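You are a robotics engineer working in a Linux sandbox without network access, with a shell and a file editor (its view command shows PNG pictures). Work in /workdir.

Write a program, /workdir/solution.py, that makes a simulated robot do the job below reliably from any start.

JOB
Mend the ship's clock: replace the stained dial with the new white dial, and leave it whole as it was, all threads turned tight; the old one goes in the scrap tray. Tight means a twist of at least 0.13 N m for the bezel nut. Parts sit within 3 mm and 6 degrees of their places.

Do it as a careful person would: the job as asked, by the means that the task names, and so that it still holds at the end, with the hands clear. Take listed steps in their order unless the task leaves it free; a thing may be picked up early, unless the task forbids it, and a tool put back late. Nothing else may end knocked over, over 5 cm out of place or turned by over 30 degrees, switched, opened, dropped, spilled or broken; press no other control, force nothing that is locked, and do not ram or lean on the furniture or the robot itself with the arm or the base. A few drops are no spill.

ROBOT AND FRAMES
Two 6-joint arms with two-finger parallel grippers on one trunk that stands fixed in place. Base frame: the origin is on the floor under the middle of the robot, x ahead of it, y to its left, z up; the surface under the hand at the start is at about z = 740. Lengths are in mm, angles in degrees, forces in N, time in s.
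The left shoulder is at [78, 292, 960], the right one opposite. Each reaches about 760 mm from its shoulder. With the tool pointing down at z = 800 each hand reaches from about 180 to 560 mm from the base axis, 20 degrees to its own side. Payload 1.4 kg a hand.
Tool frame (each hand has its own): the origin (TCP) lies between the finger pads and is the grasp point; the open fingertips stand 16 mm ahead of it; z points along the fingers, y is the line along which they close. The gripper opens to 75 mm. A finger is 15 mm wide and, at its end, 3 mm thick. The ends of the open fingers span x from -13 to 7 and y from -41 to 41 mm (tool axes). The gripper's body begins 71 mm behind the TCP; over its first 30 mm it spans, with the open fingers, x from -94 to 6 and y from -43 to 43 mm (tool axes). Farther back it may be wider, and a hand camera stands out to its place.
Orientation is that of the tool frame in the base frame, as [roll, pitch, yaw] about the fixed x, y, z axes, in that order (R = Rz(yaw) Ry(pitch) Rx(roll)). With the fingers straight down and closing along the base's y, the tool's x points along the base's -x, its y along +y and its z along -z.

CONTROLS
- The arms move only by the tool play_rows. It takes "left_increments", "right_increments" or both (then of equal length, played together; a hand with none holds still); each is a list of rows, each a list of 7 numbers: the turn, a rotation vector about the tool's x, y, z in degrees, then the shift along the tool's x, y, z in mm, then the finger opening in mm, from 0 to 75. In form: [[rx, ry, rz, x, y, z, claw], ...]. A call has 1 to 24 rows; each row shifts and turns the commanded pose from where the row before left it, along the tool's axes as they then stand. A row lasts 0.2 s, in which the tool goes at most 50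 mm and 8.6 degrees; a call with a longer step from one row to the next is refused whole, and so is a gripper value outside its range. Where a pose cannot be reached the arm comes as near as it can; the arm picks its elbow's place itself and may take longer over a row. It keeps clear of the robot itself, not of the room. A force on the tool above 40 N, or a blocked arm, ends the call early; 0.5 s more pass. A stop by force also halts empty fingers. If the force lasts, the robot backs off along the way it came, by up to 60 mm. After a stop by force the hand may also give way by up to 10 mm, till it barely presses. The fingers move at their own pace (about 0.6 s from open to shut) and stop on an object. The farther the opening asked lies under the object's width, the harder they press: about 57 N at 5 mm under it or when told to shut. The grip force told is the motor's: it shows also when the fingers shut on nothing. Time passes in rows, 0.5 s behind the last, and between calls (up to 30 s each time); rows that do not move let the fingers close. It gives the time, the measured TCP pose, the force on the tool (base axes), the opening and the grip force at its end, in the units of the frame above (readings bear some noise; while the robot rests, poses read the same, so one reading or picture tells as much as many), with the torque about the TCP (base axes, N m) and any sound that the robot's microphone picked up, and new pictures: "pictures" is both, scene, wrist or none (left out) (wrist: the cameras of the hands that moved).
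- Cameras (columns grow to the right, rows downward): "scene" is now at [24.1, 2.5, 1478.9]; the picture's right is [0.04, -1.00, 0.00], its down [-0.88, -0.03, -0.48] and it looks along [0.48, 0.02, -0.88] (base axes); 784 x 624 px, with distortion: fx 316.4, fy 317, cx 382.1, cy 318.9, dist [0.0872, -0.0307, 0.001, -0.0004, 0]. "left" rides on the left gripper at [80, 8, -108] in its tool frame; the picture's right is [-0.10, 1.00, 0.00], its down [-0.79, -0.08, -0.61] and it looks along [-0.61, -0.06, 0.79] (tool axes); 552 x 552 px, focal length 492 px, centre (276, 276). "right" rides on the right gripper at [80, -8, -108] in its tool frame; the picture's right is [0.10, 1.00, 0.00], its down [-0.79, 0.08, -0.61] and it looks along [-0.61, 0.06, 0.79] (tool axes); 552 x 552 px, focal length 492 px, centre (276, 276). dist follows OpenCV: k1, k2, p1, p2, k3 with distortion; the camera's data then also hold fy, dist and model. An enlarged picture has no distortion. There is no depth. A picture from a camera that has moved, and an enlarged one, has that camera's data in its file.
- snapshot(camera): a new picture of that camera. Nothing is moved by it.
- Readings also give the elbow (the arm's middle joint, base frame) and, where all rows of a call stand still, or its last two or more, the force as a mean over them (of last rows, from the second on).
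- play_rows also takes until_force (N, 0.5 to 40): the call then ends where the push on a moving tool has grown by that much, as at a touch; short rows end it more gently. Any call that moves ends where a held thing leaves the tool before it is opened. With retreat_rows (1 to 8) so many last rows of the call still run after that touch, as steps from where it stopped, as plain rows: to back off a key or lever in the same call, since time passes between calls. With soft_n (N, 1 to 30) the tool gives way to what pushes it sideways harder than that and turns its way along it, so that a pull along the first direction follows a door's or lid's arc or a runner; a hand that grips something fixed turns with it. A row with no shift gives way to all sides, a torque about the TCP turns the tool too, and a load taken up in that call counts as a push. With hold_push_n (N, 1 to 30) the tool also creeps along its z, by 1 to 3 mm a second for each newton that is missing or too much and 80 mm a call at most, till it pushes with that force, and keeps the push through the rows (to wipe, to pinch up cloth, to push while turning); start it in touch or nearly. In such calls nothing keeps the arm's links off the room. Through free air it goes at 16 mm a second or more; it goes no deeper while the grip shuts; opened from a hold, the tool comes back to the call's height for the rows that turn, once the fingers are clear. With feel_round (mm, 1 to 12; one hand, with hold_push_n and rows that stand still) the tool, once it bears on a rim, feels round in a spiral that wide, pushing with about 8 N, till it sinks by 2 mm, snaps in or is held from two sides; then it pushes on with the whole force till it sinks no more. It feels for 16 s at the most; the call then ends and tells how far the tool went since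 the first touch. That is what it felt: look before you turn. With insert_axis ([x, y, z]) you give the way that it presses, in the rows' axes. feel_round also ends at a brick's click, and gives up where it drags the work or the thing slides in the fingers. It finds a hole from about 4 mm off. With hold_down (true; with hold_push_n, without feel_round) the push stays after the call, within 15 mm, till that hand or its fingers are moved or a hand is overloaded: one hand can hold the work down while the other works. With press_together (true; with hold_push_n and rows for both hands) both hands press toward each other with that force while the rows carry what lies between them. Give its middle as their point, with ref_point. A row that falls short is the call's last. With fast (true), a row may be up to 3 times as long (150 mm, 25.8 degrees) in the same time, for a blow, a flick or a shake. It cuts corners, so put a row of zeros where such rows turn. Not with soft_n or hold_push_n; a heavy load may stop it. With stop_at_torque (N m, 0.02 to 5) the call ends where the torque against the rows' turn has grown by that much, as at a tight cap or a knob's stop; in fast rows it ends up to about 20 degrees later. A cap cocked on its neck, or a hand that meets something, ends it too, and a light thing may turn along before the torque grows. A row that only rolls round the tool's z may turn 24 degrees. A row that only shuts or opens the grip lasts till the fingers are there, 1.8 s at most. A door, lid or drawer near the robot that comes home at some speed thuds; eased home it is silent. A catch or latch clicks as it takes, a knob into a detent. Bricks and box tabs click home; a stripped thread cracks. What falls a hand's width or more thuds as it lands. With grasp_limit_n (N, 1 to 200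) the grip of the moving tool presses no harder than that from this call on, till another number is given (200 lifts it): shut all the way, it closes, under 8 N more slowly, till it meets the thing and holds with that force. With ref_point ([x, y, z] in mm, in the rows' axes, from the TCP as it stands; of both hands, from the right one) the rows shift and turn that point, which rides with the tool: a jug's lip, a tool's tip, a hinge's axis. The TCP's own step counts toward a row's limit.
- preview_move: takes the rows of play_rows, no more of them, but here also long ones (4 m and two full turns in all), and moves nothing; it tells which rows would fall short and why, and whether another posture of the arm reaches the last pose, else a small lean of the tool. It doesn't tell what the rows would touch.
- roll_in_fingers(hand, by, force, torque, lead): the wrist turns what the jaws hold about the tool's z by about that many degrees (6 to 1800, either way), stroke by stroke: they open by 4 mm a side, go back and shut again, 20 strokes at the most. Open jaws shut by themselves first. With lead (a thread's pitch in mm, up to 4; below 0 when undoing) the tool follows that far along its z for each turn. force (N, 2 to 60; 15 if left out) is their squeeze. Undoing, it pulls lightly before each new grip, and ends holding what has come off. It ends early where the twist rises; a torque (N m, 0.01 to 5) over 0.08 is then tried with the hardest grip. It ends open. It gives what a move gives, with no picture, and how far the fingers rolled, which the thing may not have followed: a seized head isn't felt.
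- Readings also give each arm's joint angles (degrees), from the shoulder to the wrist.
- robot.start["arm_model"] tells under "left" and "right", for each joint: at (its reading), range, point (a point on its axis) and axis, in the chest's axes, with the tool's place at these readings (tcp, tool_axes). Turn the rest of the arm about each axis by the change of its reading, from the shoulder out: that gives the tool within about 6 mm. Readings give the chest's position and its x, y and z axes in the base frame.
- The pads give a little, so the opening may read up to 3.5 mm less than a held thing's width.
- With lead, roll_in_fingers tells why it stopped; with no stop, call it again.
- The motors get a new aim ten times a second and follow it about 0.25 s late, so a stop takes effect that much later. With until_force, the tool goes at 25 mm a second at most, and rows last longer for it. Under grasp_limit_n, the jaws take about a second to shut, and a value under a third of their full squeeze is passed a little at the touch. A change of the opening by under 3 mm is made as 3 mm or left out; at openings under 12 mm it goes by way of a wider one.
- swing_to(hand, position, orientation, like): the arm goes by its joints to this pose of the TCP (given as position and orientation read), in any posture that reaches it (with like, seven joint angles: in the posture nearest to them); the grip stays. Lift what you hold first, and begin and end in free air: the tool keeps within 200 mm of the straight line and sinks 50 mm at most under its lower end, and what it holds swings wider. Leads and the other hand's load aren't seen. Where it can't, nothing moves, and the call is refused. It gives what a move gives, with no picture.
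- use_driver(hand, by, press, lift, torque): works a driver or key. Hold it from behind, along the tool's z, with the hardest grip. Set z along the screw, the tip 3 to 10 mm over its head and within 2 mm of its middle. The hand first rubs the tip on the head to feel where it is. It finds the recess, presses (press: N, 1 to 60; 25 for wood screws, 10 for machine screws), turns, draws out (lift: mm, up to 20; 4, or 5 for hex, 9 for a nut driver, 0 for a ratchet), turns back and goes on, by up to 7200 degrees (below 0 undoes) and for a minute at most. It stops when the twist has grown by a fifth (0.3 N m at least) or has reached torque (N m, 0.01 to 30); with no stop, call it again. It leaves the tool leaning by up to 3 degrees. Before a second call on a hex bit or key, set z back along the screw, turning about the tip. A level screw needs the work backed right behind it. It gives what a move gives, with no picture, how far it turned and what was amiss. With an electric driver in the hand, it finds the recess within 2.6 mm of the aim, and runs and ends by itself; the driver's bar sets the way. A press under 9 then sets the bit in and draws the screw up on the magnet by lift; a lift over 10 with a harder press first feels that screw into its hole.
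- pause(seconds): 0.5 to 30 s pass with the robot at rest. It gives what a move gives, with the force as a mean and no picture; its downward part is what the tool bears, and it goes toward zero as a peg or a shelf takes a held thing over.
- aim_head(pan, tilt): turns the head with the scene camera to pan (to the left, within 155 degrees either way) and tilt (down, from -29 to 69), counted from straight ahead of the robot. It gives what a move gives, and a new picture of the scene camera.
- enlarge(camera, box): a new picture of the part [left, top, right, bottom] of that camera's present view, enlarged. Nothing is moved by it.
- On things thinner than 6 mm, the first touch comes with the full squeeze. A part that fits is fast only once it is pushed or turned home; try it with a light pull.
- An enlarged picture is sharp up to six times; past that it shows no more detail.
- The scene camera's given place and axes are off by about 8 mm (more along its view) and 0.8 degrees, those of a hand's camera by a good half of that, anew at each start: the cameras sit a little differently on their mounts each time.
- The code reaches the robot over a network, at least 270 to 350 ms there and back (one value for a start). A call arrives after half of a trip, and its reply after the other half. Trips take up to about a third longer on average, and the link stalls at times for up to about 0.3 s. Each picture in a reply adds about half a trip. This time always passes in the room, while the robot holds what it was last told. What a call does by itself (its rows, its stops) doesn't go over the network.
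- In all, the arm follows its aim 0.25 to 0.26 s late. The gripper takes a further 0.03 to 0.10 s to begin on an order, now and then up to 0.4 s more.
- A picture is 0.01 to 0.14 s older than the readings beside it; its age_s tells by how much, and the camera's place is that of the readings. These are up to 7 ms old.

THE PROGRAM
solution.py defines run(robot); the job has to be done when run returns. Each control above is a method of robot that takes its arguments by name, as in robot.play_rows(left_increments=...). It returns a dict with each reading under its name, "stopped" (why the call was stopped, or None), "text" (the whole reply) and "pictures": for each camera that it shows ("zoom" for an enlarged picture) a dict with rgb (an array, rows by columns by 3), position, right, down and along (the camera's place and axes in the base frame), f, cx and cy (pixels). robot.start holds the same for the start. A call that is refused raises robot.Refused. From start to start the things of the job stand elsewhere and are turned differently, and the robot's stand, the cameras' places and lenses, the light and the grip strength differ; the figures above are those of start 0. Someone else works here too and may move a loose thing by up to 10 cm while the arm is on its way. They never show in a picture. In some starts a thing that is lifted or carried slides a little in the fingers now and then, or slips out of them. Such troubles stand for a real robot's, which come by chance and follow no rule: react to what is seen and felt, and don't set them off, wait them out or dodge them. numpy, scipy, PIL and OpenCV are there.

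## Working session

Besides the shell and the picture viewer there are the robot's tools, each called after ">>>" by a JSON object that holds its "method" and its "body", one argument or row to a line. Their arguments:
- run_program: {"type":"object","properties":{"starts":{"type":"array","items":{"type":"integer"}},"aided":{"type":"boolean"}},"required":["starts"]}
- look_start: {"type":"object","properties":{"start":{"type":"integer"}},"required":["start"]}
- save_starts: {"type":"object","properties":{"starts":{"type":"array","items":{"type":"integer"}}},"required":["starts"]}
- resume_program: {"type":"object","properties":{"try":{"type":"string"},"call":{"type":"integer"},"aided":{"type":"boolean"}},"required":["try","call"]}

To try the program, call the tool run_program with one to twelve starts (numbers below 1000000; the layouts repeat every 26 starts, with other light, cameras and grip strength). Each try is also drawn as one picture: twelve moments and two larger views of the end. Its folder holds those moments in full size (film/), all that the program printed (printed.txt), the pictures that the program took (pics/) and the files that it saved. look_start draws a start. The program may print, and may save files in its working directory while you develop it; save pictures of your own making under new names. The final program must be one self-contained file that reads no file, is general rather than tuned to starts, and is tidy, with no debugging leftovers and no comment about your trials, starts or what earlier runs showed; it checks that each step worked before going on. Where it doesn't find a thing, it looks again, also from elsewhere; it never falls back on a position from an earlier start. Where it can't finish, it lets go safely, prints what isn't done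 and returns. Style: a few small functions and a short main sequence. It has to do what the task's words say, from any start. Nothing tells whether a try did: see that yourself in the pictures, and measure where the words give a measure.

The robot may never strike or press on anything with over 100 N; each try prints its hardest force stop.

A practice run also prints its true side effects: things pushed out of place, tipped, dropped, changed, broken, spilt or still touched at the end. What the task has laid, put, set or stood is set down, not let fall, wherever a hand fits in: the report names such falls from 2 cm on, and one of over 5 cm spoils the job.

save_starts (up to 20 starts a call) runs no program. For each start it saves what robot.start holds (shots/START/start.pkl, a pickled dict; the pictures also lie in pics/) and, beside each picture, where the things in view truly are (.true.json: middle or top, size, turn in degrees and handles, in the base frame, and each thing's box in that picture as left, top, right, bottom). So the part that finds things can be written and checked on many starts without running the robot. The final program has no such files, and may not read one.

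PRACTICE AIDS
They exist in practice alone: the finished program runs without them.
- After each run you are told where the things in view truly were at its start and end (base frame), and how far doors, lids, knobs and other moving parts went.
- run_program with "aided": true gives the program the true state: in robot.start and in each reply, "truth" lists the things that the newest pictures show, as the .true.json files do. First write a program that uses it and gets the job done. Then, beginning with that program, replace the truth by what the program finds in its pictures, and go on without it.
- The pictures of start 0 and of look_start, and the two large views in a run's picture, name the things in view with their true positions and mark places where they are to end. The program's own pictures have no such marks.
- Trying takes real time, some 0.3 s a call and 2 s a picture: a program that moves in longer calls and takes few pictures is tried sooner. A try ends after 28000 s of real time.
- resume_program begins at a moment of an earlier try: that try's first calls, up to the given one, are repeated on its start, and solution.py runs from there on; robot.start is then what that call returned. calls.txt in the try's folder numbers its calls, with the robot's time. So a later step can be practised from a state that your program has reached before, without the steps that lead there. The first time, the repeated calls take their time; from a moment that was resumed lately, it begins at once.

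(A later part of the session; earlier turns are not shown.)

```bash
cd /workdir && cat src/f_job.py
```

```text
# ---------------------------------------------------------------- the parts

FACE = 45.5  # the height of the dial's face in the clock
PITCH, THREAD = 0.8, 5.0  # of a stud; above its thread it ends in a plain tip
BACK, FORE = -31, 37  # the hand can lean this far before its body, or its camera, meets the table


class Part:
    """A loose thing. Its pose is None while it sits at home in the clock."""

    def __init__(self, name, shape, size, period, home=None, rise=0, width=0, grips=(), marks=((0, 0, 0),), slack=2.5, falls=()):
        self.name, self.shape, self.size, self.home = name, shape, size, home
        self.period = period  # it looks the same when turned by this angle
        self.small = size < 45  # then a picture does not tell its distance well
        self.rise = rise  # this far over its home it meets the studs or the arbor
        self.width = width
        self.places = grips  # for the fingertips: x, y, z, heading
        self.marks, self.slack = np.array(marks), slack  # it is led by the first mark, and down when all are within slack
        self.rests = [shape.grounded(frame(turn=(0, dip, 0)) @ frame(turn=(roll, 0, 0))) for roll, dip in falls]
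        self.astray = False  # it has fallen, and does not stand upright on the table
        self.out = 0.0  # a nut stands this far up its thread
        self.misses = 0
        self.pose = self.arm = self.held = None

    def tumbled(self):
        return self.small and self.astray and tilt_of(self.pose) > 35

    def hemmed_in(self):
        return self.small and self.astray and not self.tumbled()

    @property
    def opening(self):
        return self.width + (7 if self.hemmed_in() else 11)

    def grips(self, lean):
        if self.tumbled():
            tools = self.across(self.pose, lean)
        elif self.hemmed_in():
            tools = (tips_at(self.pose[:3, 3] + (*polar(ahead, heading), 1 + abs(lean) / 12), heading, lean)
                     for heading in range(0, 360, 15) for ahead in (0, 3, -2))
        else:
            return [tips_at((x, y, z + abs(lean) / 12), heading, lean) for x, y, z, heading in self.places]
        return [inv(self.pose) @ tool for tool in tools]

    def across(self, pose, lean):
        """Tool poses across a tumbled part. Leaning right back, the hand faces the end that is to come up."""
        ground, overturned = self.shape.lowest(pose), tilt_of(pose) > 160
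        offsets = (0, 15, 165, 180, 195, 345) if overturned and self.period else range(0, 360, 15)
        for offset in [0] if lean == BACK and (self.period or not overturned) else offsets:
            heading = bearing(pose[:2, 0 if overturned else 2]) + offset
            waist = apply(pose, (0, 0, 5.5 + 3.5 * abs(np.cos(np.radians(offset)))))
            ahead = max(1, waist[2] - ground - 3) * np.tan(np.radians(lean))
            yield tips_at((*(waist[:2] + polar(ahead, heading)), ground + abs(lean) / 12), heading, lean)

    def turns(self, steps, pose=np.eye(4)):
        """The turns to try in a search, so many steps either way at the most."""
        step, period = max(2, 150 / self.size), 360 if self.small and 35 < tilt_of(pose) < 160 else self.period
        steps = min(steps, round(period / 2 / step))
        return step * np.arange(-steps, steps + 1)

    def height(self, pose):
        """How far it stands over its home, at the most, in a pose counted from there."""
        return (apply(pose, self.marks) - self.marks)[:, 2].max()

    def sits(self, pose):
        """Whether it is down, square and level, in a pose counted from its home."""
        return self.height(pose) < self.slack + 0.5 and abs(yaw_of(pose)) < 4 and (self.small or tilt_of(pose) < 1.3)

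    def gripped(self):
        play = self.width - 4 if self.small and self.astray else min(3, 0.6 * self.width)
        return self.arm is not None and abs(self.arm.width - self.width) < play


def make_parts():
    by_rim = [(*polar(46.5, a), 3.5, a + side) for a in range(0, 360, 10) if abs(a - 90) > 15 for side in (-90, 90)]
    by_wall = [(*polar(56.7, a + side * off), 26, a + side * (off + 90)) for a in POST_ANGLES for side in (-1, 1) for off in (30, 45)]
    by_hub, by_knurl = [(0, 0, 0, a) for a in (-10, 10, 170, 190)], [(0, 0, 0, a) for a in range(0, 360, 20)]
    rim, blade = [(*polar(48, a), 0) for a in range(0, 360, 90)], [(0, 0, 0), (25, 0, 0)]
    hand_falls = [(0, 0), (0, -14), (0, 15), (180, 0), (90, 7), (-90, 7), (90, -15), (-90, -15)]
    nut_falls = [(0, 0), (53, 0), (90, 0), (180, 0)]
    return ([Part(name, DIAL, 52, 0, up(44), 18, 3, by_rim, [(0, 0, 0), *rim], 2.3) for name in ('stained dial', 'white dial')]
            + [Part('hour hand', HOUR, 30, 360, flat(0, 0, 47, 145), 15, 12, by_hub, blade, 4.5, hand_falls),
               Part('minute hand', MINUTE, 41, 360, flat(0, 0, 56, 30), 6, 12, by_hub, blade, 3.5, hand_falls),
               Part('bezel', BEZEL, 80, 120, up(44), 16, 6.5, by_wall, [(0, 0, 26), *rim], 3)]
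            + [Part('bezel nut', NUT, 10, 0, flat(*post, 76), 5, 19, by_knurl, falls=nut_falls) for post in POSTS])


class Bench:
    """The clock, its parts and the tray, and the ways to handle them."""

    def __init__(self, robot):
        self.robot, self.arms = robot, [Arm(robot, side) for side in ('left', 'right')]
        self.parts, self.tray = make_parts(), Part('scrap tray', TRAY, 105, 90)
        self.old, self.new, self.hour, self.minute, self.bezel, *self.nuts = self.parts
        self.hands = [self.hour, self.minute]
        self.clock, self.table, self.berth, self.clutter = up(TABLE), None, None, None
        self.correction = np.eye(4)  # of the scene camera's place

    # ------------------------------------------------------------ knowing where things are

    def pose(self, part):
        return self.clock @ up(part.out) @ part.home if part.pose is None else part.pose

    def outline(self):
        """The clock as it now stands; loose parts close to it hide its edges."""
        shape = CASE
        for part in self.parts:
            if part.pose is None:
                shape += part.shape.placed(up(part.out) @ part.home)
            elif norm((part.pose - self.clock)[:3, 3]) < 140:
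                shape = shape.behind(part.shape.placed(up(2) @ inv(self.clock) @ part.pose))
        return shape

    def loose(self, but=None):
        return [part for part in (*self.parts, self.tray) if part.pose is not None and part is not but]

    def handiest(self, pose):
        return sorted(self.arms, key=lambda arm: abs(norm(arm.base - pose[:2, 3]) - 330))

    def retire(self, but=None):
        """Take the arms out of the way."""
        for arm in self.arms:
            rest = tips_at((280, 370 * np.sign(arm.base[1]), 975), 0)
            if arm.adrift or (arm is not but and norm(arm.pose()[:3, 3] - rest[:3, 3]) > 40):
                arm.travel(rest)
            if arm.adrift:
                arm.agree()

    def survey(self):
        self.retire()
        self.table = Survey(self.robot, self.correction)
        return self.table

    def begin(self, pan, tilt):
        """Find the things, and fit both arms to one place of the clock."""
        self.retire()
        self.robot.aim_head(pan=pan, tilt=tilt)
        self.correction, self.new.pose = np.eye(4), np.eye(4)
        table = self.survey()
        clock = table.find(self.outline(), table.disc(table.brass, 80, 120), range(0, 360, 8), 45)
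        blades = np.vstack([apply(hand.home, np.linspace((8, 0, 1), (28, 0, 1))) for hand in self.hands])
        self.clock = max((clock @ flat(0, 0, 0, a) for a in (0, 120, 240)), key=lambda T: table.blueness(apply(T, blades)))
        looks = [(arm, self.meet(arm, (8, 2)), arm.pose()) for arm in self.handiest(clock)]
        self.clock = self.clock @ frame(*np.split(unframe(inv(self.clock) @ looks[0][1]) / 2, 2))
        for arm, place, tool in looks:
            arm.offset = arm.offset + arm.inverse(self.clock @ inv(place) @ tool)[0] - arm.inverse(tool)[0]
        self.correction = frame(self.clock[:3, 3] - clock[:3, 3])
        table = self.survey()
        self.tray.pose = table.find(TRAY, table.disc(table.red, 65, 110), range(0, 90, 10), 20)
        self.new.pose = table.find(DIAL, table.disc(table.white & ~table.leaflets, 40, 56), [0], 15)
        self.clutter = (margin_of(~table.things) < 10) & ~near(self.tray.pose, 120) & ~near(self.new.pose, 70)
        self.berth = next(self.plans(self.bezel, self.spots(self.bezel)), None)

    def meet(self, arm, loose):
        """Look at the clock from above, however far off the arm's readings are; if it is gone, find it anew."""
        place, wrist = self.clock, [(0,) * 6 + (i, j, k) for i in (-3, 0, 3) for j in (-3, 0, 3) for k in (-3, 3)]
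        for turn in (0, 0, 30, -30):
            self.retire(arm)
            arm.claw, heading = 75, arm.outward(place[:, 3]) + turn
            arm.travel(arm.aloft(tips_at((*(place[:2, 3] - polar(60, heading)), SAFE), heading, 5)))
            if arm.find_mount() > 0.8:
                quality, clock, offset = arm.sight(arm.look(), self.outline(), place, loose, 2, 45, wrist, 4)
                if quality > 0.6:
                    self.clock, arm.offset = clock, offset
                    return clock
            place, loose = self.survey().find(self.outline(), self.clock, range(-48, 49, 8), 130), (8, 3)
        raise Trouble('the clock is not in sight')

    def watch(self, arm):
        """Look at the clock; if the fit is poor, try whether it has slid or turned."""
        view, shape = arm.look(), self.outline()
        best = arm.sight(view, shape, self.clock)
        if best[0] < 0.8:
            variants = [(a, 0, 0, 0, sag, 0, -sag) for a in range(-24, 25, 4) for sag in (-1, 0, 1)]
            moved = arm.sight(view, shape, self.clock, (5, 5), 0.5, 20, variants, 3)
            best = moved if moved[0] > best[0] + 0.04 else best
        if best[0] < 0.52:
            raise Trouble('the clock is not in its place')
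        _, self.clock, arm.offset = best

    def view_of(self, arm, part, guess, span, others=()):
        """A picture of what lies near guess, in which these other parts are covered, and so are nuts near a small one."""
        view = arm.look(apply(guess, part.shape.middle), 2.2 * (part.size + span))
        for other in (*self.nuts * part.small, *others):
            rim = apply(inv(arm.pose() @ arm.mount) @ self.pose(other), other.shape.edges[:, :3])
            if other is not part and rim[:, 2].min() > 50:
                view.cover(rim, 8)
        if part in self.hands and part.arm is None:
            view.keep(view.colour[..., 2] < -0.25)  # blue
        if part is self.tray:
            view.keep(view.colour[..., 1] > 0.7)  # red
        return view

    def found(self, arm, part, view, pose, widest):
        """Take note of a fitted pose; the new dial's turn is read from its face."""
        if part is self.new:
            pose = pose @ flat(0, 0, 0, dial_turn(view, inv(arm.pose() @ arm.mount) @ pose, widest))
        part.pose = pose

    def spy(self, arm, part, span):
        """Look at a loose thing that lies as it did."""
        guess = part.pose if part.astray else flat(*part.pose[:2, 3], TABLE, yaw_of(part.pose))
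        view, turns = self.view_of(arm, part, guess, span), part.turns(99 if span > 10 else 6, guess)
        loose = (span, 6 if guess[2, 3] < TABLE + 30 else 1 if part.small else 3, 3 if part.astray else 1, 60)
        quality, pose = arm.find(view, part, guess, loose, span, turns, (-5, 0, 5, 10) if len(turns) < 20 else (-3, 4))
        if quality < 0.55:
            raise Trouble(f'the {part.name} is not in its place')
        self.found(arm, part, view, pose, 180 if span > 10 else 10)

    def middle_near(self, pose):
        """The clock, or the bezel if that is nearer."""
        return min((self.clock, self.pose(self.bezel)), key=lambda T: norm((pose - T)[:2, 3]))

    def off_middle(self, pose):
        return norm((pose - self.middle_near(pose))[:2, 3])

    def in_sight(self, eye, part, pose):
        """The share of a part at this pose that nothing hides from a camera."""
        rays = np.linspace(apply(up(5) @ pose, part.shape.edges[::9, :3]), eye[:3, 3], 200)
        return 1 - self.obstacles(part).holds(rays, 0).any(0).mean()

    def landings(self, arm, part, view, place):
        """Fits of a part that has tumbled near a place, or has fallen onto something there."""
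        eye = arm.pose() @ arm.mount
        if part.small:
            tops = [self.pose(self.bezel) @ up(23.5)] + [self.clock @ up(FACE)] * (self.bezel.pose is not None)
            floors = [0] + [top[2, 3] - TABLE for top in tops if norm((top - place)[:2, 3]) < 110]
            lies = [(floor, rest) for floor in floors for rest in part.rests if floor or rest[2, 0] < 0.1]  # a rim can prop a blade
            for floor, rest in lies[1:]:
                quality, pose = arm.find(view, part, up(floor) @ place @ rest, (45, 6, 5, 60), 45, part.turns(99, rest))
                sight, sunk = (eye - pose)[:3, 3], floor and max(0, TABLE + floor - part.shape.lowest(pose))
                pose = frame(sight * sunk / sight[2]) @ pose
                borne = self.off_middle(pose) < 58 if floor else not self.table.hit_by(pose[None, :3, 3])
                if borne and self.in_sight(eye, part, pose) > 0.4:
                    yield quality, pose
        elif part is not self.tray and self.obstacles(part).holds(apply(place, (0, 0, 5)), 85):
            shifts = [(0, 0)] + [polar(35, a) for a in range(0, 360, 60)]
            for shift, height in product(shifts, (15, 55) if self.off_middle(place) < 130 else (15,)):
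                pose = frame((*shift, height)) @ place
                pose = arm.find(view, part, pose, (45, 30, 30, 1), 25, (0,), range(-21, 29, 7), range(-36, 37, 6))[1]
                pose = arm.find(view, part, pose, (8, 8, 8, 1), 6, (0,), range(-6, 7, 3), range(-8, 9, 4))[1]
                quality, pose = arm.find(view, part, pose, (5, 5, 3, 60), 5, part.turns(99))
                sight, edges = (inv(pose) @ eye)[:3, 3], part.shape.edges[::4, :3]
                underside = apply(pose, np.vstack([edges * (share, share, 0) for share in (0.4, 0.7, 1)]))
                if sight[2] > 0.4 * norm(sight) and self.obstacles(part).holds(np.linspace(underside, underside - (0, 0, 12), 5), 8).any():
                    yield quality, pose

    def spot(self, arm, part, place):
        """Look for a thing that may lie anyhow near a place; returns how well it fits, or 0 if it is not there."""
        place = flat(*place[:2, 3], TABLE, yaw_of(part.pose))
        twins = [other for pair in (self.hands, (self.old, self.new)) for other in pair if part in pair]
        view = self.view_of(arm, part, up(20) @ place, 55, twins)
        usual = arm.find(view, part, place, (45, 6, 1, 60), 45, part.turns(99), (0,) if part.small else (-5, 0, 5, 10))
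        usual = usual[0] * (self.in_sight(arm.pose() @ arm.mount, part, usual[1]) > 0.4), usual[1]
< truncated lines 255-333 >
..., last), round_about):
            quality = self.visit(part, place)
            if quality > 0.66 * part.astray:
                return True
            best = max(best, (quality, part.pose, part.astray), key=lambda find: find[0])
        quality, part.pose, part.astray = best
        return quality > 0

    def seek(self, part):
        if not self.search(part):
            raise Trouble(f'the {part.name} is lost')

    # ------------------------------------------------------------ planning

    def obstacles(self, part):
        others = [other.shape.placed(self.pose(other)) for other in (*self.parts, self.tray) if other is not part]
        return sum(others, CASE.placed(self.clock))

    def allows(self, arm, part, tool, spare):
        """Whether the arm can bring its hand to this pose from above, with something to spare."""
        points = apply(tool, hand_points(part.opening))
        return (not self.obstacles(part).holds(points, 1.5 + spare / 4).any() and not self.table.hit_by(points)
                and min(arm.room(tool), arm.room(up(part.rise + 20) @ tool)) > max(1, spare))

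    def plans(self, part, goals):
        """Arms, grips and goals (from goals(arm, grip)) that serve to take a part from where it is to there; the best first."""
        def cost(arm, grip):
            return strain(arm, start @ grip) + 300 * abs(grip[2, 1]) * norm(grip[:2, 1])  # a grip askew is a poor one
        start = self.pose(part)
        for spare in (12, 3, -3):
            leans = (BACK, 0, 16, 26, 34) if part.tumbled() else (0, 8, 16, 24, 32)
            for lean in leans + (-14, -28) * (spare < 12 and part.pose is not None):
                for arm, grip in sorted(product(self.arms, part.grips(lean)), key=lambda option: cost(*option)):
                    if self.allows(arm, part, start @ grip, spare):
                        suitable = (goal for goal in goals(arm, grip) if self.allows(arm, part, goal @ grip, spare))
                        yield from ((arm, grip, goal) for goal in islice(suitable, 1))

    def destination(self, part, goals):
        """One of the goals that suits the grip in which a part is held."""
        arm, grip = part.arm, inv(part.held)
        for spare in (12, 1):
            for goal in goals(arm, grip):
                if self.allows(arm, part, goal @ grip, spare):
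                    return goal
        raise Trouble(f'there is no place for the {part.name}')

    def spots(self, part, turn_up=False):
        """Goals on the free mat near the clock, for a tumbled part as it lies or turned up. The bezel's berth is kept free."""
        taken = [(self.clock, 82)] + [(other.pose, min(other.size, 80)) for other in self.loose(part)]
        if self.berth and self.bezel.pose is None and part is not self.bezel:
            taken.append((self.berth[2], 90))
        start = self.pose(part)
        things = self.table.things & ~near(start, part.size + 20 if part.pose is not None else 0)
        room = margin_of((PLAN[..., 0] > 170) & ~sum((near(*circle) for circle in taken), things))[::4, ::4] - part.size
        fits = (room > min(6, 68 - part.size)) & (margin_of(self.table.area)[::4, ::4] > 25)
        places, lack = PLAN[::4, ::4][fits], np.maximum(0, 30 - room[fits])
        ways = sum(share * norm(places[:, :2] - T[:2, 3], axis=1) for share, T in ((0.6, self.clock), (0.4, start)))
        costs = ways + 12 * lack + 3 * np.maximum(0, 310 - places[:, 0])

        def goals(arm, grip):
            lie, reach, tried = np.eye(4), norm(places[:, :2] - arm.base, axis=1), []
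            if part.tumbled():
                tool = part.pose @ grip
                if turn_up and tilt_of(tool) > 158:
                    return
                swing = turn_up * min(tilt_of(part.pose), 180 - tilt_of(tool) + FORE)
                lie = part.shape.grounded(tool @ frame(turn=(0, -swing, 0)) @ inv(grip))
            for place in places[np.argsort(costs + 5 * np.maximum(0, abs(reach - 360) - 80))]:
                if len(tried) < (20 if part.small else 8) and all(norm(place - other) > 35 for other in tried):
                    tried.append(place)
                    yield from (goal for goal in turned(flat(*place) @ lie, arm, grip) if self.suits(arm, part, goal))
        return goals

    def suits(self, arm, part, goal):
        """Whether a part is clear of all else at a goal and, if tumbled, can be taken from there to be turned up."""
        edges = apply(goal, part.shape.edges[:, :3])
        return (edges[:, 0].min() > 175 and not self.obstacles(part).holds(edges, 8).any()
                and (tilt_of(goal) < 35 or any(self.allows(arm, part, tool, 8) for tool in part.across(goal, BACK))))

    # ------------------------------------------------------------ handling

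    def close_in(self, arm, part, grip):
        """Bring the open fingers round a part, looking on the way."""
        self.retire(arm)
        arm.claw = part.opening
        arm.travel(up(part.rise + 20) @ self.pose(part) @ grip)
        for span in (25, 5):
            if part.pose is None or (part.small and norm((part.pose - self.clock)[:2, 3]) < 60):
                self.watch(arm)
            if part.pose is not None:
                self.spy(arm, part, span)
            (arm.ease if span > 5 else arm.line_up)(up(14) @ self.pose(part) @ grip)
        for height in (6, 0):
            arm.ease(up(height) @ self.pose(part) @ grip)

    def take(self, arm, part, grip):
        """Close the fingers on a part. Beside a small one they first feel for the ground, which tells its height."""
        on_top = part is self.minute and norm((self.pose(part) - self.pose(self.hour))[:2, 3]) < 8
        for _ in range(3):
            self.close_in(arm, part, up(4 * on_top) @ grip)
            place = self.pose(part).copy()
            if not on_top or (arm.pose() - place @ grip)[2, 3] > 2:  # any lower, the fingers would take the hour hand too
                break
        if part.small and not on_top:
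            error = arm.touch_down() - (part.shape.lowest(place) if part.tumbled() else place[2, 3])
            if error > (11 if part.astray else 6):
                raise Trouble(f'the fingers do not get down beside the {part.name}')
            place[2, 3] += max(error, -4 if part.hemmed_in() else -99) + 1.5 * (part.pose is None)
        arm.grip(0)
        part.arm, part.held = arm, inv(arm.pose()) @ place
        part.held[1, 3] = inv(grip)[1, 3]
        if not part.gripped():
            raise Trouble(f'the fingers have missed the {part.name}')

    def pry(self, hand):
        """Lever a hand loose, for a pull would lift the clock: the fingertips stand on the dial, and their flanks hold the hub."""
        def merit(arm, grip):
            tool = up(-25) @ self.pose(hand) @ grip
            return min(15, arm.room(tool)), -strain(arm, tool)
        behind, headings = (17, range(14, 81, 22)) if hand is self.minute else (9, range(-80, 81, 20))
        grips = [tips_at((*polar(-behind, a), FACE - hand.home[2, 3]), a) for a in headings]
        arm, grip = max(product(self.arms, grips), key=lambda option: merit(*option))
        self.close_in(arm, hand, grip)
        arm.touch_down()
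        arm.grip(0)
        start, heel = arm.pose(), frame((7, 0, TIP))
        for angle in range(0, 13, 2):
            arm.move(up(-25) @ start @ heel @ frame(turn=(0, -angle, 0)) @ inv(heel), 8)
            if unframe(inv(start) @ arm.pose())[4] < -4:
                break
        arm.grip(hand.opening)
        arm.part_from(hand.opening)

    def coax(self, part):
        """Drag a small part that lies awkwardly on the dial or the glass into the open, under closed fingertips."""
        hub = part.shape.edges[norm(part.shape.edges[:, :2], axis=1) < 10.5, :3]
        top = (*apply(part.pose, (0, 0, 6))[:2], apply(part.pose, hub)[:, 2].max() + 4)
        tools = [tips_at(top, heading, lean) for lean in (0, 12, 24) for heading in range(0, 360, 20)]
        options = [(arm, tool) for tool, arm in product(tools, self.arms) if self.allows(arm, part, tool, 5)]
        if not options:
            raise Trouble(f'the {part.name} is out of reach')
        arm, tool = min(options, key=lambda option: strain(*option) - 5 * tilt_of(option[1]))
        self.close_in(arm, part, inv(part.pose) @ tool)
        arm.grip(0)
        arm.touch_down()
        off = (part.pose - self.middle_near(part.pose))[:2, 3]
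        way = polar(24, bearing(off) + 15) - off
        for _ in range(2):
            arm.slide(*way * (0.5 + 2 / norm(way)), 0)
        arm.part_from(part.opening)
        part.misses = 0
        self.seek(part)

    def lift(self, part):
        """Draw a part up, too lightly for the clock to come with it; where it sticks, the wrist swings."""
        arm, start, gained = part.arm, part.arm.pose(), 0
        for count in range(5):
            upright = frame(turn=0.7 * unframe(inv(arm.pose()) @ start)[3:])
            arm.toward(up(gained + 22) @ start @ upright, 5)
            arm.weave(SPIRAL if count else STILL[:1])
            arm.go()
            gained = arm.pose()[2, 3] - start[2, 3]
            if gained > part.rise + 4:
                part.pose = arm.pose() @ part.held
                return
        arm.move(start, 5)
        raise Trouble(f'the {part.name} does not come up')

    def release(self, part):
        arm, part.arm = part.arm, None
        part.pose = arm.pose() @ part.held
        arm.part_from(part.opening)

    def set_down(self, part, goal):
        part.arm.toward(up(12) @ goal @ inv(part.held), 8)
        part.arm.move(up(-10) @ goal @ inv(part.held), 3)
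        self.release(part)

    def lay(self, part, goal):
        """Carry a part to goal and set it down there."""
        arm = part.arm
        arm.travel(up(30) @ goal @ inv(part.held))
        self.inspect(part)
        self.set_down(part, goal)
        if part.astray:
            self.seek(part)
        else:
            self.spy(arm, part, 8)

    def height(self, part):
        """How far a held part stands over its home."""
        return part.height(inv(self.clock @ up(part.out) @ part.home) @ part.arm.pose() @ part.held)

    def guide(self, part, pose, swings):
        """Ease a held part to a pose, and look where it and the clock then are."""
        part.arm.ease(pose @ inv(part.held), apply(part.held, part.marks[0]), swings)
        self.inspect(part)
        self.watch(part.arm)

    def hover(self, part, goal):
        """Bring a held part just over the studs or the arbor, and line it up with goal (clock frame)."""
        part.arm.travel(self.clock @ up(part.rise + 20) @ goal @ inv(part.held))
        self.inspect(part)
        self.watch(part.arm)
        for gap in (11, 5, 2.5):
            self.guide(part, self.clock @ up(part.rise + gap) @ goal, SPIRAL)

    def lower(self, part, goal, swings):
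        """Let a hovering part down with a light push, so that it finds its way; tells whether it has gone home.

        A push on leaning fingers drives them on sideways, so these take smaller steps and are drawn back.
        """
        push, lean = 0, part.small * part.arm.pose()[:2, 2]  # push: by so many mm the aim lies deeper than the part has come
        while push < 12 and self.height(part) > part.slack:
            before = self.height(part)
            depth = min(9 - 11 * norm(lean), before + 3, 14 - push)
            back = -1.5 * lean * max(0, depth - max(0, before - part.rise)) * (before > part.rise - 1.5)
            aim = self.clock @ up(before) @ goal if push < 4 or norm(lean) > 0.2 else part.pose
            self.guide(part, frame((*back, -depth)) @ aim, swings)
            push = max(0, push + depth - before + self.height(part))
            if norm((self.clock @ goal - part.pose)[:2, 3]) > (4 if self.height(part) < part.rise - 2 else 8):
                return False
        return self.height(part) <= (8 if part is self.bezel else part.slack)

    def press(self, arm):
        """Push harder and harder, till something snaps; then ease off."""
        for _ in range(15):
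            if 'snap' in arm.heard or not arm.slide(0, 0, -10):
                break
        arm.move(up(-6) @ arm.pose(), 6)

    def seat(self, part, goal):
        """Set a held part into the clock, at goal in its frame."""
        arm = part.arm
        for swings in 2 * ROSETTES:
            arm.heard = ''
            self.hover(part, goal)
            if self.lower(part, goal, swings):
                break
            self.lift(part)
        else:
            raise Trouble(f'the {part.name} does not go home')
        if part in self.hands:
            self.press(arm)
        self.release(part)
        self.watch(arm)
        off = self.gauge(arm, part)
        if off is None or not (part in self.nuts or part.sits(off)):
            raise Trouble(f'the {part.name} does not sit right')
        if part in self.hands and 'snap' not in arm.heard.split('pop')[-1]:
            raise Trouble(f'the {part.name} has not snapped on')

    def carry(self, part, goals):
        """Take a part up, with a grip that suits one of the goals; after each miss with the next best."""
        plans = list(islice(self.plans(part, goals), part.misses + 1))
        if not plans:
            raise Trouble(f'no grip serves for the {part.name}')
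        arm, grip, _ = plans[-1]
        part.misses += 1
        if part in self.hands and part.pose is None:
            self.pry(part)
        self.take(arm, part, grip)
        self.lift(part)
        self.inspect(part)
        part.misses = 0

    def let_go(self):
        """Set down what is held, and take the hands up out of the work."""
        for part in self.parts:
            if part.gripped() and part.pose is not None:
                try:
                    if self.height(part) < part.rise + 10:
                        self.lift(part)
                    goal = self.destination(part, self.spots(part))
                    part.arm.travel(up(30) @ goal @ inv(part.held))
                    self.set_down(part, goal)
                except Trouble:
                    pass
            if part.arm:
                part.pose, part.arm = part.arm.pose() @ part.held, None
        for arm in self.arms:
            if arm.pose()[2, 3] < SAFE:
                arm.toward(arm.pose(), 12)
                arm.wait(2)
                arm.wait(3, max(arm.claw, min(75, arm.width + 11)))
                arm.toward(up(25) @ arm.pose(), 8)
                arm.play(grasp_limit_n=200)


def strain(arm, tool):
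    """How awkward a pose is for an arm."""
    return abs(wrap(heading_of(tool) - arm.outward(tool[:, 3]))) + max(0, norm(tool[:2, 3] - arm.base) - 400)


def turned(place, arm, grip):
    """A pose turned about the upright so that a grip faces outward from the arm, and then more and more across."""
    outward = arm.outward(place[:, 3]) - heading_of(place @ grip)
    return [flat(*place[:3, 3], outward + roll) @ attitude(place) for roll in (0, 30, -30, 60, -60, 88, -88)]
```

```bash
cd /workdir && cat src/h_main.py src/d_arm.py
```

```text
# ---------------------------------------------------------------- the steps of the job

def put_aside(bench, part, goals=None):
    bench.carry(part, goals or bench.spots(part))
    bench.lay(part, bench.destination(part, goals or bench.spots(part)))


def set_right(bench, part):
    """Bring a part that has fallen to stand on the mat. A tumbled one is taken leaning back and set down leaning forward."""
    for _ in range(8):
        if not part.astray:
            return
        caught = part.small and part.pose[2, 3] > TABLE + 18 and bench.off_middle(part.pose) < 56
        goals = bench.spots(part, turn_up=True)
        if caught and (part.misses or not any(bench.plans(part, bench.spots(part)))):
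            bench.coax(part)
        else:
            put_aside(bench, part, goals if part.tumbled() and any(bench.plans(part, goals)) else None)
    raise Trouble(f'the {part.name} does not stand upright')


def face_up(bench, bezel):
    """Turn the bezel over if it lies on its glass: lifted lightly by a lug, it swivels and is laid over like a page."""
    twin = Part('bezel', UPTURNED, 80, 120, rise=20, width=18)
    course = [(71, 0), (71, 132)] + [(60 - x, z) for z, x in polar(130, np.arange(0, 79, 6)).T]
    courses = [[tips_at((*polar(x, a), z), a) for x, z in course] for a in POST_ANGLES]

    def ways(pose):
        return ((arm, tools) for arm, tools in product(bench.arms, courses)
                if all(bench.allows(arm, bezel, pose @ tool, 1) for tool in tools[::3]))
    for _ in range(5):
        twin.pose = bezel.pose
        if bench.visit(twin, bezel.pose) < bench.visit(bezel, bezel.pose) + 0.03 or twin.astray:
            return
        arm, tools = next(ways(twin.pose), (None, None))
        if arm is None:
            spots = bench.spots(bezel)
            put_aside(bench, bezel, lambda arm, grip: (goal for goal in spots(arm, grip) if any(ways(goal))))
            continue
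        bench.close_in(arm, twin, tools[0])
        arm.touch_down()
        arm.grip(0, grasp_limit_n=14)
        for tool in tools[1:]:
            arm.toward(twin.pose @ tool, 8)
        arm.play()
        arm.part_from(twin.opening)
        arm.grip(twin.opening, grasp_limit_n=200)
        bench.seek(bezel)
    raise Trouble('the bezel lies on its glass')


def unscrew(bench, nut):
    if nut.pose is None:
        Thread(bench, nut).undo()
        bench.lift(nut)
        bench.inspect(nut)
        bench.lay(nut, bench.destination(nut, bench.spots(nut)))


def unstack(bench, hour, minute):
    """Take the minute hand off the hour hand, when the two have come off together."""
    for _ in range(4):
        hour.pose = flat(*minute.pose[:2, 3], TABLE, yaw_of(minute.pose @ inv(minute.home) @ hour.home))
        put_aside(bench, minute)
        if bench.visit(hour, hour.pose):
            return
    raise Trouble('the hour hand is not in its place')


def take_off(bench, part):
    if part is bench.hour and part.pose is None and not bench.in_clock(part):
        unstack(bench, *bench.hands)
    if part.pose is None:
        put_aside(bench, part)


def scrap(bench, dial):
    def goals(arm, grip):
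        return turned(up(4) @ bench.tray.pose, arm, grip)

    def in_tray():
        return abs((inv(bench.tray.pose) @ bench.pose(dial))[:2, 3]).max() < 24
    if not in_tray():
        fetch(bench, dial, goals)
        bench.seek(bench.tray)
        bench.lay(dial, bench.destination(dial, goals))
    bench.seek(bench.tray)
    if not in_tray():
        raise Trouble('the stained dial is not in the tray')


def fetch(bench, part, goals):
    """Take a part up for one of the goals; if no grip serves, by way of another place on the mat."""
    for _ in range(3):
        if any(bench.plans(part, goals)):
            break
        part.astray = part.pose is not None
        put_aside(bench, part)
        set_right(bench, part)
    bench.carry(part, goals)


def install(bench, part):
    if part is bench.new and part.pose is not None:
        bench.seek(part)
    fetch(bench, part, lambda arm, grip: [bench.clock @ part.home])
    bench.seat(part, part.home)


def screw_on(bench, nut):
    def goals(arm, grip):
        return turned(bench.clock @ up(THREAD) @ nut.home, arm, grip)
    if nut.pose is not None:
        nut.out = THREAD
        fetch(bench, nut, goals)
        bench.seat(nut, inv(bench.clock) @ bench.destination(nut, goals))
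    Thread(bench, nut).do_up()


def take_stock(bench, part):
    """Find the clock and the other loose things anew, and clear away those that crowd a part."""
    bench.meet(bench.handiest(bench.clock)[0], (3, 3))
    edges = apply(bench.pose(part), part.shape.edges[:, :3])
    for other in sorted(bench.loose(part), key=lambda other: -other.size):
        if bench.search(other) and other in bench.loose() and other not in (bench.tray, bench.old):
            if other.shape.placed(other.pose).holds(edges, 30).any():
                put_aside(bench, other)


def attempt(bench, step, part):
    """Do a step. After a mishap, set down what is held, find the part and try again."""
    for count in range(7):
        try:
            if count:
                bench.let_go()
                if count in (2, 5):
                    take_stock(bench, part)
                bench.seek(part)
            set_right(bench, part)
            if count and part is bench.bezel and part.pose is not None:
                face_up(bench, part)
            return step(bench, part)
        except (Trouble, bench.robot.Refused) as trouble:
            print(f'{step.__name__}: {trouble}')
    raise Trouble(f'{step.__name__} has failed for the {part.name}')


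def look_round(bench):
    for pan, tilt in ((0, 55), (8, 58), (-8, 52)):
        try:
            return bench.begin(pan, tilt)
        except Trouble as trouble:
            print(f'look_round: {trouble}')
    raise Trouble('the things of the job were not found')


def job(bench):
    return ([(unscrew, nut) for nut in bench.nuts] + [(take_off, part) for part in (bench.bezel, bench.minute, bench.hour)]
            + [(scrap, bench.old)] + [(install, part) for part in (bench.new, bench.hour, bench.minute, bench.bezel)]
            + [(screw_on, nut) for nut in bench.nuts])


def withdraw(bench):
    """Let go of all, and take the hands clear."""
    for _ in range(3):
        try:
            bench.let_go()
            return bench.retire()
        except Trouble as trouble:
            print(f'withdraw: {trouble}')


def run(robot):
    bench = Bench(robot)
    steps = job(bench)
    try:
        look_round(bench)
        while steps:
            attempt(bench, *steps[0])
            del steps[0]
        print('The clock is mended.')
    except Trouble as trouble:
        print(f'{trouble}. Not done:', ', '.join(f'{step.__name__} ({part.name})' for step, part in steps))
    withdraw(bench)
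# ---------------------------------------------------------------- an arm

JOINTS = [0, 1, 3, 4, 5, 6]
STRETCHED = 31  # with the elbow straighter than this, friction reads as a large force
PLAY = 0.15  # the first joint trails its motor by up to this angle
SAFE = TABLE + 140  # with the fingertips this high, they and their load clear everything
SHELF = (165, 868)  # the robot keeps its hands out of the space behind this x and under this z
BULK = np.array([(x, y, z) for y in (-46, 46) for x, z in [(7, 16), (7, -90), *np.linspace((-7, 0), (-94, -71), 15), (-7, 16)]]
                + [(90, 0, -75), (115, 0, -100)])

# Swings of the wrist's three joints, row by row. The spiral leaves them free of their friction;
# a rosette sweeps a held part to and fro over its place.
STILL = np.zeros((5, 3))
SPIRAL = [(*polar(size, 50 * k), 0.7 * size * np.sin(1.4 * k)) for k, size in enumerate([*np.linspace(1.1, 0.35, 14), 0, 0])]
ROSETTES = [[(*polar(size * np.sin(k * np.pi / 3), 17 * k), 0.8 * np.sin(1.4 * k)) for k in range(24)] + SPIRAL for size in (1.2, 1.7)]


class Arm:
    """One arm, moved in true poses: its readings are corrected by joint offsets that come from pictures."""

    def __init__(self, robot, side):
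        self.robot, self.side = robot, side
        model, chest = robot.start['arm_model'][side], frame(robot.start['chest position'])
        chest[:3, :3] = np.array(robot.start['chest axes']).T
        self.zero, self.limits = np.array(model['at'])[JOINTS], np.array(model['range'])[JOINTS]
        self.pivots = apply(chest, model['point'])[JOINTS]
        self.axes = np.array([chest[:3, :3] @ model['axis'][j] / norm(model['axis'][j]) for j in JOINTS])
        self.tool = chest @ frame(model['tcp'], Rotation.from_matrix(np.array(model['tool_axes']).T).as_rotvec(degrees=True))
        self.base = self.pivots[0, :2]
        self.offset, self.way, self.lag, self.q, self.claw = np.zeros(6), np.zeros(6), 0.0, self.zero, 75.0
        self.heard, self.adrift = '', False  # adrift: the aim is only roughly what the robot takes it to be
        self.note(robot.start)
        self.aim, self.rows = self.read, []
        self.lens = View(robot.start['pictures'][side])
        self.mount = inv(self.read) @ self.lens.camera

    def forward(self, q):
        return self.chain(q)[0]

    def chain(self, q, point=(0, 0, 0)):
        """The tool's pose, and how a degree of each joint shifts a point in its frame (mm) and turns it (quarter degrees)."""
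        T, axes, pivots = np.eye(4), [], []
        for axis, pivot, angle in zip(self.axes, self.pivots, q - self.zero):
            axes.append(T[:3, :3] @ axis)
            pivots.append(apply(T, pivot))
            step = frame(turn=axis * angle)
            step[:3, 3] = pivot - step[:3, :3] @ pivot
            T = T @ step
        T = T @ self.tool
        return T, np.vstack([np.radians(np.cross(axes, apply(T, point) - pivots)).T, 4 * np.array(axes).T])

    def outward(self, point):
        return bearing(point[:2] - self.base)

    def inverse(self, T, q=None):
        """The joint angles for a pose, and how far they miss it."""
        if q is None:
            q = np.array([self.outward(T[:, 3]) * self.axes[0, 2], 35, 85, 55, 90, 0])
            q[5] = wrap(heading_of(T) - heading_of(self.forward(q))) * np.sign(self.axes[5, 2])
        for _ in range(20):
            now, J = self.chain(q)
            miss = np.r_[T[:3, 3] - now[:3, 3], 4 * unframe(T @ inv(now))[3:]]
            if norm(miss) < 0.01:
                break
            step = np.linalg.solve(J.T @ J + 0.01 * np.eye(6), J.T @ miss)
            q = q + step * min(1, 15 / abs(step).max())
        return q, norm(miss)

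    def room(self, T):
        """What is left at this pose, in degrees to a joint's end or mm to the robot's body; below 0 it is out of reach."""
        reach = norm(T[:2, 3] - self.base)
        if reach > 640:
            return -99
        q, miss = self.inverse(T)
        q = q - self.offset
        joints = min((q - self.limits[:, 0]).min(), (self.limits[:, 1] - q).min(), (q[2] - STRETCHED) / 1.5)
        shelf = (apply(self.forward(q), BULK)[:, [0, 2]] - SHELF).max(1).min()
        return -miss if miss > 0.5 else min(joints, shelf, reach - 180)

    def note(self, reply):
        self.reply, self.width = reply, reply[self.side + '_width']
        self.heard += ''.join(line for line in reply['text'].splitlines() if line.startswith('heard'))
        turn = Rotation.from_euler('xyz', reply[self.side + '_orientation'], degrees=True)
        self.read = frame(reply[self.side + '_position'], turn.as_rotvec(degrees=True))
        q = self.inverse(self.read, np.array(reply[self.side + '_joint angles'])[JOINTS])[0]
        self.lag, self.q = np.clip(self.lag + self.q[0] - q[0], -PLAY, PLAY), q

    def pose(self, change=0):
        return self.forward(self.q + self.offset + [self.lag, 0, 0, 0, 0, 0] + change)

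    def aimed(self):
        return self.inverse(self.aim)[0]

    def queue(self, q1, shares, straight=True):
        """Add rows from the present aim to these joint angles, one for each share of the way."""
        q0, a, b = self.aimed(), self.aim[:3, 3], self.forward(q1)[:3, 3]
        for share in shares:
            T = self.forward(q0 + (q1 - q0) * share)
            if straight:
                T[:3, 3] = a + (b - a) * share
            step = unframe(inv(self.aim) @ T).tolist()
            self.rows.append([*step[3:], *step[:3], float(self.claw)])
            self.aim = T
        self.way = np.where(abs(q1 - q0) > 0.04, np.sign(q1 - q0), self.way)

    def toward(self, T, speed=40.0, turn=8.0, straight=True):
        """Add rows to a true pose, of at most speed mm and turn degrees each."""
        q0, q1 = self.aimed(), self.inverse(T)[0] - self.offset
        poses = [self.forward(q0 + (q1 - q0) * k / 4) for k in range(5)]
        steps = np.array([unframe(inv(a) @ b) for a, b in zip(poses, poses[1:])])
        count = int(4 * max(norm(steps[:, :3], axis=1).max() / speed, norm(steps[:, 3:], axis=1).max() / turn)) + 1
        self.queue(q1, np.arange(1, count + 1) / count, straight)

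    def along(self, poses):
        """Add a row for each true pose."""
        for T in poses:
            self.queue(self.inverse(T)[0] - self.offset, [1])

    def weave(self, swings, step=np.zeros(6)):
        """Add rows in which the joints go on by step while the wrist swings."""
        q = self.aimed()
        for share, swing in zip(np.sin(np.linspace(0, np.pi / 2, len(swings) + 1))[1:], swings):
            self.queue(q + share * step + (0, 0, 0, *swing), [1])
        self.way = np.where(abs(step) > 0.04, np.sign(step), self.way)

    def wait(self, count=1, claw=None):
        self.claw = self.claw if claw is None else claw
        self.rows += [[0, 0, 0, 0, 0, 0, float(self.claw)]] * count

    def take_back(self, rows):
        for row in reversed(rows):
            self.aim = self.aim @ inv(frame(row[3:6], row[:3]))

    def play(self, **options):
        """Play the rows that have been added; tells whether they all ran."""
        rows, self.rows = self.rows, []
        for first in range(0, len(rows), 24):
            try:
                self.note(self.robot.play_rows(**{self.side + '_increments': rows[first:first + 24]}, **options))
            except self.robot.Refused as refusal:
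                self.take_back(rows[first:])
                raise Trouble(refusal) from None
            stopped, short = self.reply['stopped'], re.search(r'out of reach.*?row (\d+)', self.reply['text'])
            if stopped or (short and self.adrift):
                self.aim = self.read
            elif short:
                last = first + int(short[1]) - 1
                self.take_back([np.divide(rows[last], 2), *rows[last + 1:]])
            if stopped or short:
                self.adrift = not stopped
                return False
        return True

    def agree(self):
        """In free air: tell the robot the aim outright."""
        turn = Rotation.from_matrix(self.aim[:3, :3]).as_euler('xyz', degrees=True)
        try:
            self.note(self.robot.swing_to(hand=self.side, position=self.aim[:3, 3].tolist(), orientation=turn.tolist(),
                                          like=self.reply[self.side + '_joint angles']))
        except self.robot.Refused as refusal:
            raise Trouble(refusal) from None
        self.adrift = False

    def go(self, **options):
        if not self.play(**options):
            raise Trouble(self.reply['stopped'] or 'a pose was out of reach')

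    def move(self, T, speed=25.0):
        self.toward(T, speed)
        self.wait()
        self.go()

    def slide(self, *shift):
        """Shift the aim slowly; tells whether it has got there."""
        self.queue(self.inverse(frame(shift) @ self.aim)[0], [0.3, 0.7, 1, 1])
        return self.play()

    def touch_down(self):
        """Sink till the fingertips stand on something; returns its height."""
        for _ in range(3):
            before = self.pose()[2, 3]
            self.slide(0, 0, -6)
            if before - self.pose()[2, 3] < 3:
                break
        return apply(self.pose(), FINGER_HULLS[0])[:, 2].min()

    def aloft(self, T):
        """T raised to the safe height, and drawn in as far as the arm's reach asks."""
        T = up(max(0, SAFE - apply(T, (0, 0, TIP))[2])) @ T
        inward = flat(*polar(-8, self.outward(T[:, 3])), 0)
        return next((far for far in (np.linalg.matrix_power(inward, k) @ T for k in range(16)) if self.room(far) > 2), T)

    def travel(self, T):
        """Up, across and down to T."""
        self.toward(self.aloft(self.forward(self.aimed() + self.offset)), 30)
        self.toward(self.aloft(T), straight=False)
        self.move(T, 30)

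    def ease(self, T, point=(0, 0, TIP), swings=STILL):
        """A short, slow step that brings a point of the tool to its place at T.

        Friction would swallow the order of a big joint that turns back, so these only go on as they last went.
        A swinging wrist has no such friction, and takes over the first joint's small steps.
        """
        now, J = self.pose(), self.chain(self.q + self.offset, point)[1]
        miss = np.r_[apply(T, point) - apply(now, point), 4 * unframe(T @ inv(now))[3:]]
        weight = np.array([5, 5, 1, 0.4, 0.4, 0.6])
        way = self.way * [1, 1, 1, swings is STILL, 0, 0] * (norm(miss[:2]) < 5)
        J[:, 0] *= swings is STILL or norm(miss[:2]) > 3
        bounds = np.where(way > 0, 0, -np.inf), np.where(way < 0, 0, np.inf)
        step = lsq_linear(J * weight[:, None], miss * weight, bounds, 'bvls').x
        self.weave(swings, step / max(1, abs(step).max() / 8))
        self.go()

    def line_up(self, T):
        """Ease to T till the fingertips are close to it sideways."""
        for _ in range(3):
            if norm(apply(T - self.pose(), (0, 0, TIP))[:2]) > 3.5:
                self.ease(T)

    def grip(self, claw, **options):
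        self.wait(2, claw)
        self.go(**options)
        return self.width

    def part_from(self, opening):
        """Take the pressure off, open and rise."""
        self.toward(up(-2) @ self.pose(), 6)
        self.wait(2)
        self.grip(opening)
        self.move(up(20) @ self.pose(), 8)

    def look(self, point=None, size=0):
        """A new picture; with a point, an enlarged one of size mm around it."""
        if point is None:
            view = View(self.robot.snapshot(camera=self.side)['pictures'][self.side])
        else:
            point, full = apply(inv(self.pose() @ self.mount), point), len(self.lens.rgb)
            side = int(np.clip(max(size, 70) * self.lens.f / point[2], full / 5, full))
            left, top = np.clip(self.lens.pixels(point) - side / 2, 0, full - side).astype(int).tolist()
            view = View(self.robot.enlarge(camera=self.side, box=[left, top, left + side, top + side])['pictures']['zoom'])
        margin = int(2 + 2 * view.f / self.lens.f)
        for sign in (-1, 1):
            for hull in FINGER_HULLS:
                view.cover(apply(inv(self.mount), (hull + [0, self.width / 2, 0]) * [1, sign, 1]), margin)
        view.cover(apply(inv(self.mount), PALM), margin)
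        return view

    def find_mount(self):
        """Measure how the camera sits on the hand from the outline of the fingers."""
        view = View(self.robot.snapshot(camera=self.side)['pictures'][self.side])
        given = inv(view.camera) @ self.read
        quality, x = locate(view, fingers(self.width), lambda x: frame(x[:3], x[3:]) @ given, [6, 6, 8, 0.4, 0.4, 0.4], 12,
                            [(0, 0, z) for z in range(-16, 17, 4)], 2)
        self.mount = inv(frame(x[:3], x[3:]) @ given)
        return quality

    def sight(self, view, shape, place, loose=(0.3, 0.2), drift=0.3, span=6, variants=((),), tries=1):
        """Fit a thing that lies level near place (give or take loose: mm, degrees), and the joint offsets with it.

        Returns the fit's quality, the thing's pose and the offsets.
        """
        def moved(x):
            return place @ flat(x[1], x[2], 0, x[0])
        quality, x = locate(view, shape, lambda x: inv(self.pose(x[3:]) @ self.mount) @ moved(x),
                            [loose[1], loose[0], loose[0]] + [drift] * 6, span, variants, tries)
        return quality, moved(x), self.offset + x[3:]

    def find(self, view, part, guess, loose, span, turns, heights=(0,), tilts=(0,)):
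        """Fit a part near guess, give or take loose: mm sideways, mm in height, degrees of tilt and degrees of turn.

        Returns the fit's quality and the part's pose.
        """
        def moved(x):
            turn, lie = flat(0, 0, 0, x[0]), attitude(guess)
            return frame(guess[:3, 3] + x[1:4], (*x[4:], 0)) @ (turn @ lie if part.small else lie @ turn)
        eye = inv(self.pose() @ self.mount)
        quality, x = locate(view, part.shape, lambda x: eye @ moved(x), np.array(loose)[[3, 0, 0, 1, 2, 2]], span,
                            list(product(turns, [0], [0], heights, tilts, tilts)), 4)
        return quality, moved(x)
```

```bash
cd /workdir && for s in 91 88 81 87 83 84 94 96; do echo == $s; grep -E "^[a-z_]+: |GAVE|DROPPED|coax" runs/035_start$s/log.txt | grep -v "dropped on purpose" | uniq -c | cut -c1-130 | head -24; done; cat lg.sh; cat dev/x9.py
```

```text
== 91
      1 [205 550s 759r] DROPPED hour hand [461.9    9.21]
      1 [246 638s 844r] DROPPED hour hand [479.81  46.44]
      1 [286 719s 934r] DROPPED minute hand [479.09  64.78]
      1 [328 810s 1018r] DROPPED hour hand [469.42  67.11]
      1 [370 901s 1128r] DROPPED minute hand [482.78  41.26]
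      1 [394 962s 1197r] DROPPED hour hand [429.08  34.11]
== 88
      1 unscrew: stopped in row 10 (left hand): the held thing left the tool; the commanded pose is now the measured one
      1 unscrew: stopped in row 14 (left hand): the held thing left the tool; the commanded pose is now the measured one
      1 [242 616s 804r] DROPPED hour hand [368.27  52.15]
      1 [284 704s 882r] DROPPED minute hand [376.19  44.15]
      6 dropper: the minute hand is not in its place
      1 [728 2207s 3025r] GAVE UP dropper has failed for the minute hand
== 81
      1 [118 381s 540r] DROPPED bezel nut [390.22  57.27]
      1 [157 449s 619r] DROPPED bezel nut [368.16  44.55]
      1 [196 516s 689r] DROPPED bezel nut [415.67  59.3 ]
      1 [236 590s 756r] DROPPED bezel nut [363.21  20.29]
      1 [275 656s 815r] DROPPED bezel nut [372.58  14.67]
      1 dropper: the bezel nut is not in its place
      2 dropper: a pose was out of reach
      1 dropper: the bezel nut is not in its place
      2 dropper: a pose was out of reach
      1 [570 1426s 1628r] GAVE UP dropper has failed for the bezel nut
== 87
      1 [118 384s 556r] DROPPED bezel nut [390.17  80.93]
      1 [158 467s 648r] DROPPED bezel nut [430.18  24.67]
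      1 [200 553s 733r] DROPPED bezel nut [380.39  50.7 ]
      1 [240 633s 808r] DROPPED bezel nut [409.23  25.2 ]
      1 [284 729s 890r] DROPPED bezel nut [391.94  16.95]
== 83
      1 [204 553s 757r] DROPPED hour hand [328.03 -35.84]
      1 [244 639s 845r] DROPPED minute hand [393.54 -23.86]
      1 [286 737s 939r] DROPPED hour hand [342.5  -22.19]
      1 [328 827s 1033r] DROPPED hour hand [336.99 -30.81]
      6 dropper: the hour hand is lost
      1 [732 2198s 2752r] GAVE UP dropper has failed for the hour hand
== 84
      1 [228 587s 826r] DROPPED hour hand [241.72 121.84]
      1 dropper: the hour hand is not in its place
      1 [280 704s 931r] DROPPED hour hand [281.64 109.15]
      1 [324 799s 1025r] DROPPED hour hand [268.8   64.51]
      3 dropper: the hour hand is not in its place
      1 [432 1044s 1348r] coax hour hand
      3 dropper: the hour hand is not in its place
      1 [512 1287s 1684r] GAVE UP dropper has failed for the hour hand
== 94
      1 unscrew: a pose was out of reach
      1 unscrew: stopped in row 13 (left hand): the held thing left the tool; the commanded pose is now the measured one
      1 unscrew: stopped in row 11 (left hand): the held thing left the tool; the commanded pose is now the measured one
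      1 [271 690s 895r] DROPPED hour hand [516.55  88.1 ]
      1 dropper: no grip serves for the hour hand
      1 dropper: there is no place for the hour hand
      1 dropper: the hour hand is not in its place
      3 dropper: the hour hand is lost
      1 [543 1461s 2141r] GAVE UP dropper has failed for the hour hand
== 96
      1 [201 508s 715r] DROPPED minute hand [422.71 152.82]
      1 [240 582s 787r] DROPPED hour hand [401.16 101.56]
      1 [280 662s 864r] DROPPED minute hand [461.35  97.53]
      2 dropper: the minute hand is not in its place
      1 dropper: the fingers do not get down beside the hour hand
      1 [406 968s 1283r] DROPPED hour hand [469.36 118.9 ]
      1 dropper: stopped in row 9 (right hand): the force on the tool passed its limit at 43 N (the readings are from after the st
      1 dropper: stopped in row 8 (right hand): the force on the tool passed its limit at 42 N (the readings are from after the st
      1 dropper: stopped in row 8 (right hand): the force on the tool passed its limit at 43 N (the readings are from after the st
      1 dropper: a pose was out of reach
#!/bin/bash
# lg.sh run from to [fits]
awk -v a=$2 -v b=$3 'match($0,/^ *\[([0-9]+) /){n=substr($0,RSTART,RLENGTH); gsub(/[^0-9]/,"",n); n+=0} match($0,/fit@[0-9]+/){n=substr($0,RSTART+4,RLENGTH-4)+0} n>=a && n<=b' runs/$1/log.txt | { if [ -z "$4" ]; then grep -v 'fit@'; else cat; fi; } | grep -v '  stroke' | sed -E 's/ +/ /g; s/\[ /[/g; s/ [0-9]+s [0-9]+r\]/]/; s/ T \[[^]]*\]//; s/; the commanded pose.*//' | cut -c1-${W:-200}
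def drop(b, part, xy, rng):
    arm = part.arm; way = rng.uniform(0, 360)
    head = arm.outward(xy); off = apply(tips_at((0, 0, 0), head, 0) @ part.held, (0, 0, 0))[:2]
    arm.travel(arm.aloft(tips_at((*(xy - off - polar(6, way)), SAFE), head, 0)))
    arm.toward(up(-rng.uniform(0, 30)) @ arm.aloft(tips_at((*(xy - off - polar(3, way)), SAFE), head, 0)), 8); arm.claw = part.opening
    arm.toward(arm.aloft(tips_at((*(xy - off + polar(8, way)), SAFE), head, 0)), 8); arm.wait(4); arm.play()
    say('DROPPED', part.name, xy); raise Trouble('dropped on purpose')
trace(Bench, 'coax')
def main(robot):
    k = layout(robot); b = setup(robot); rng = np.random.default_rng(k)
    try:
        for step, part in job(b)[:3 if k % 6 == 3 else 6]: attempt(b, step, part)
        while REC.n < (300 if k % 6 == 3 else 420):
            part = b.nuts[0] if k % 6 == 3 else b.hands[int(rng.random() < .4)]
            todo = [b.clock[:2, 3] + polar(rng.uniform(20, 42), rng.uniform(0, 360))]
            def dropper(b, part):
                if todo:
                    xy = todo.pop(); b.carry(part, b.spots(part)); drop(b, part, xy, rng)
            attempt(b, dropper, part)
        say('ALL DONE'); builtins.print('ALL DONE')
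    except Trouble as e: say('GAVE UP', e); builtins.print('GAVE UP', e); b.let_go()
```

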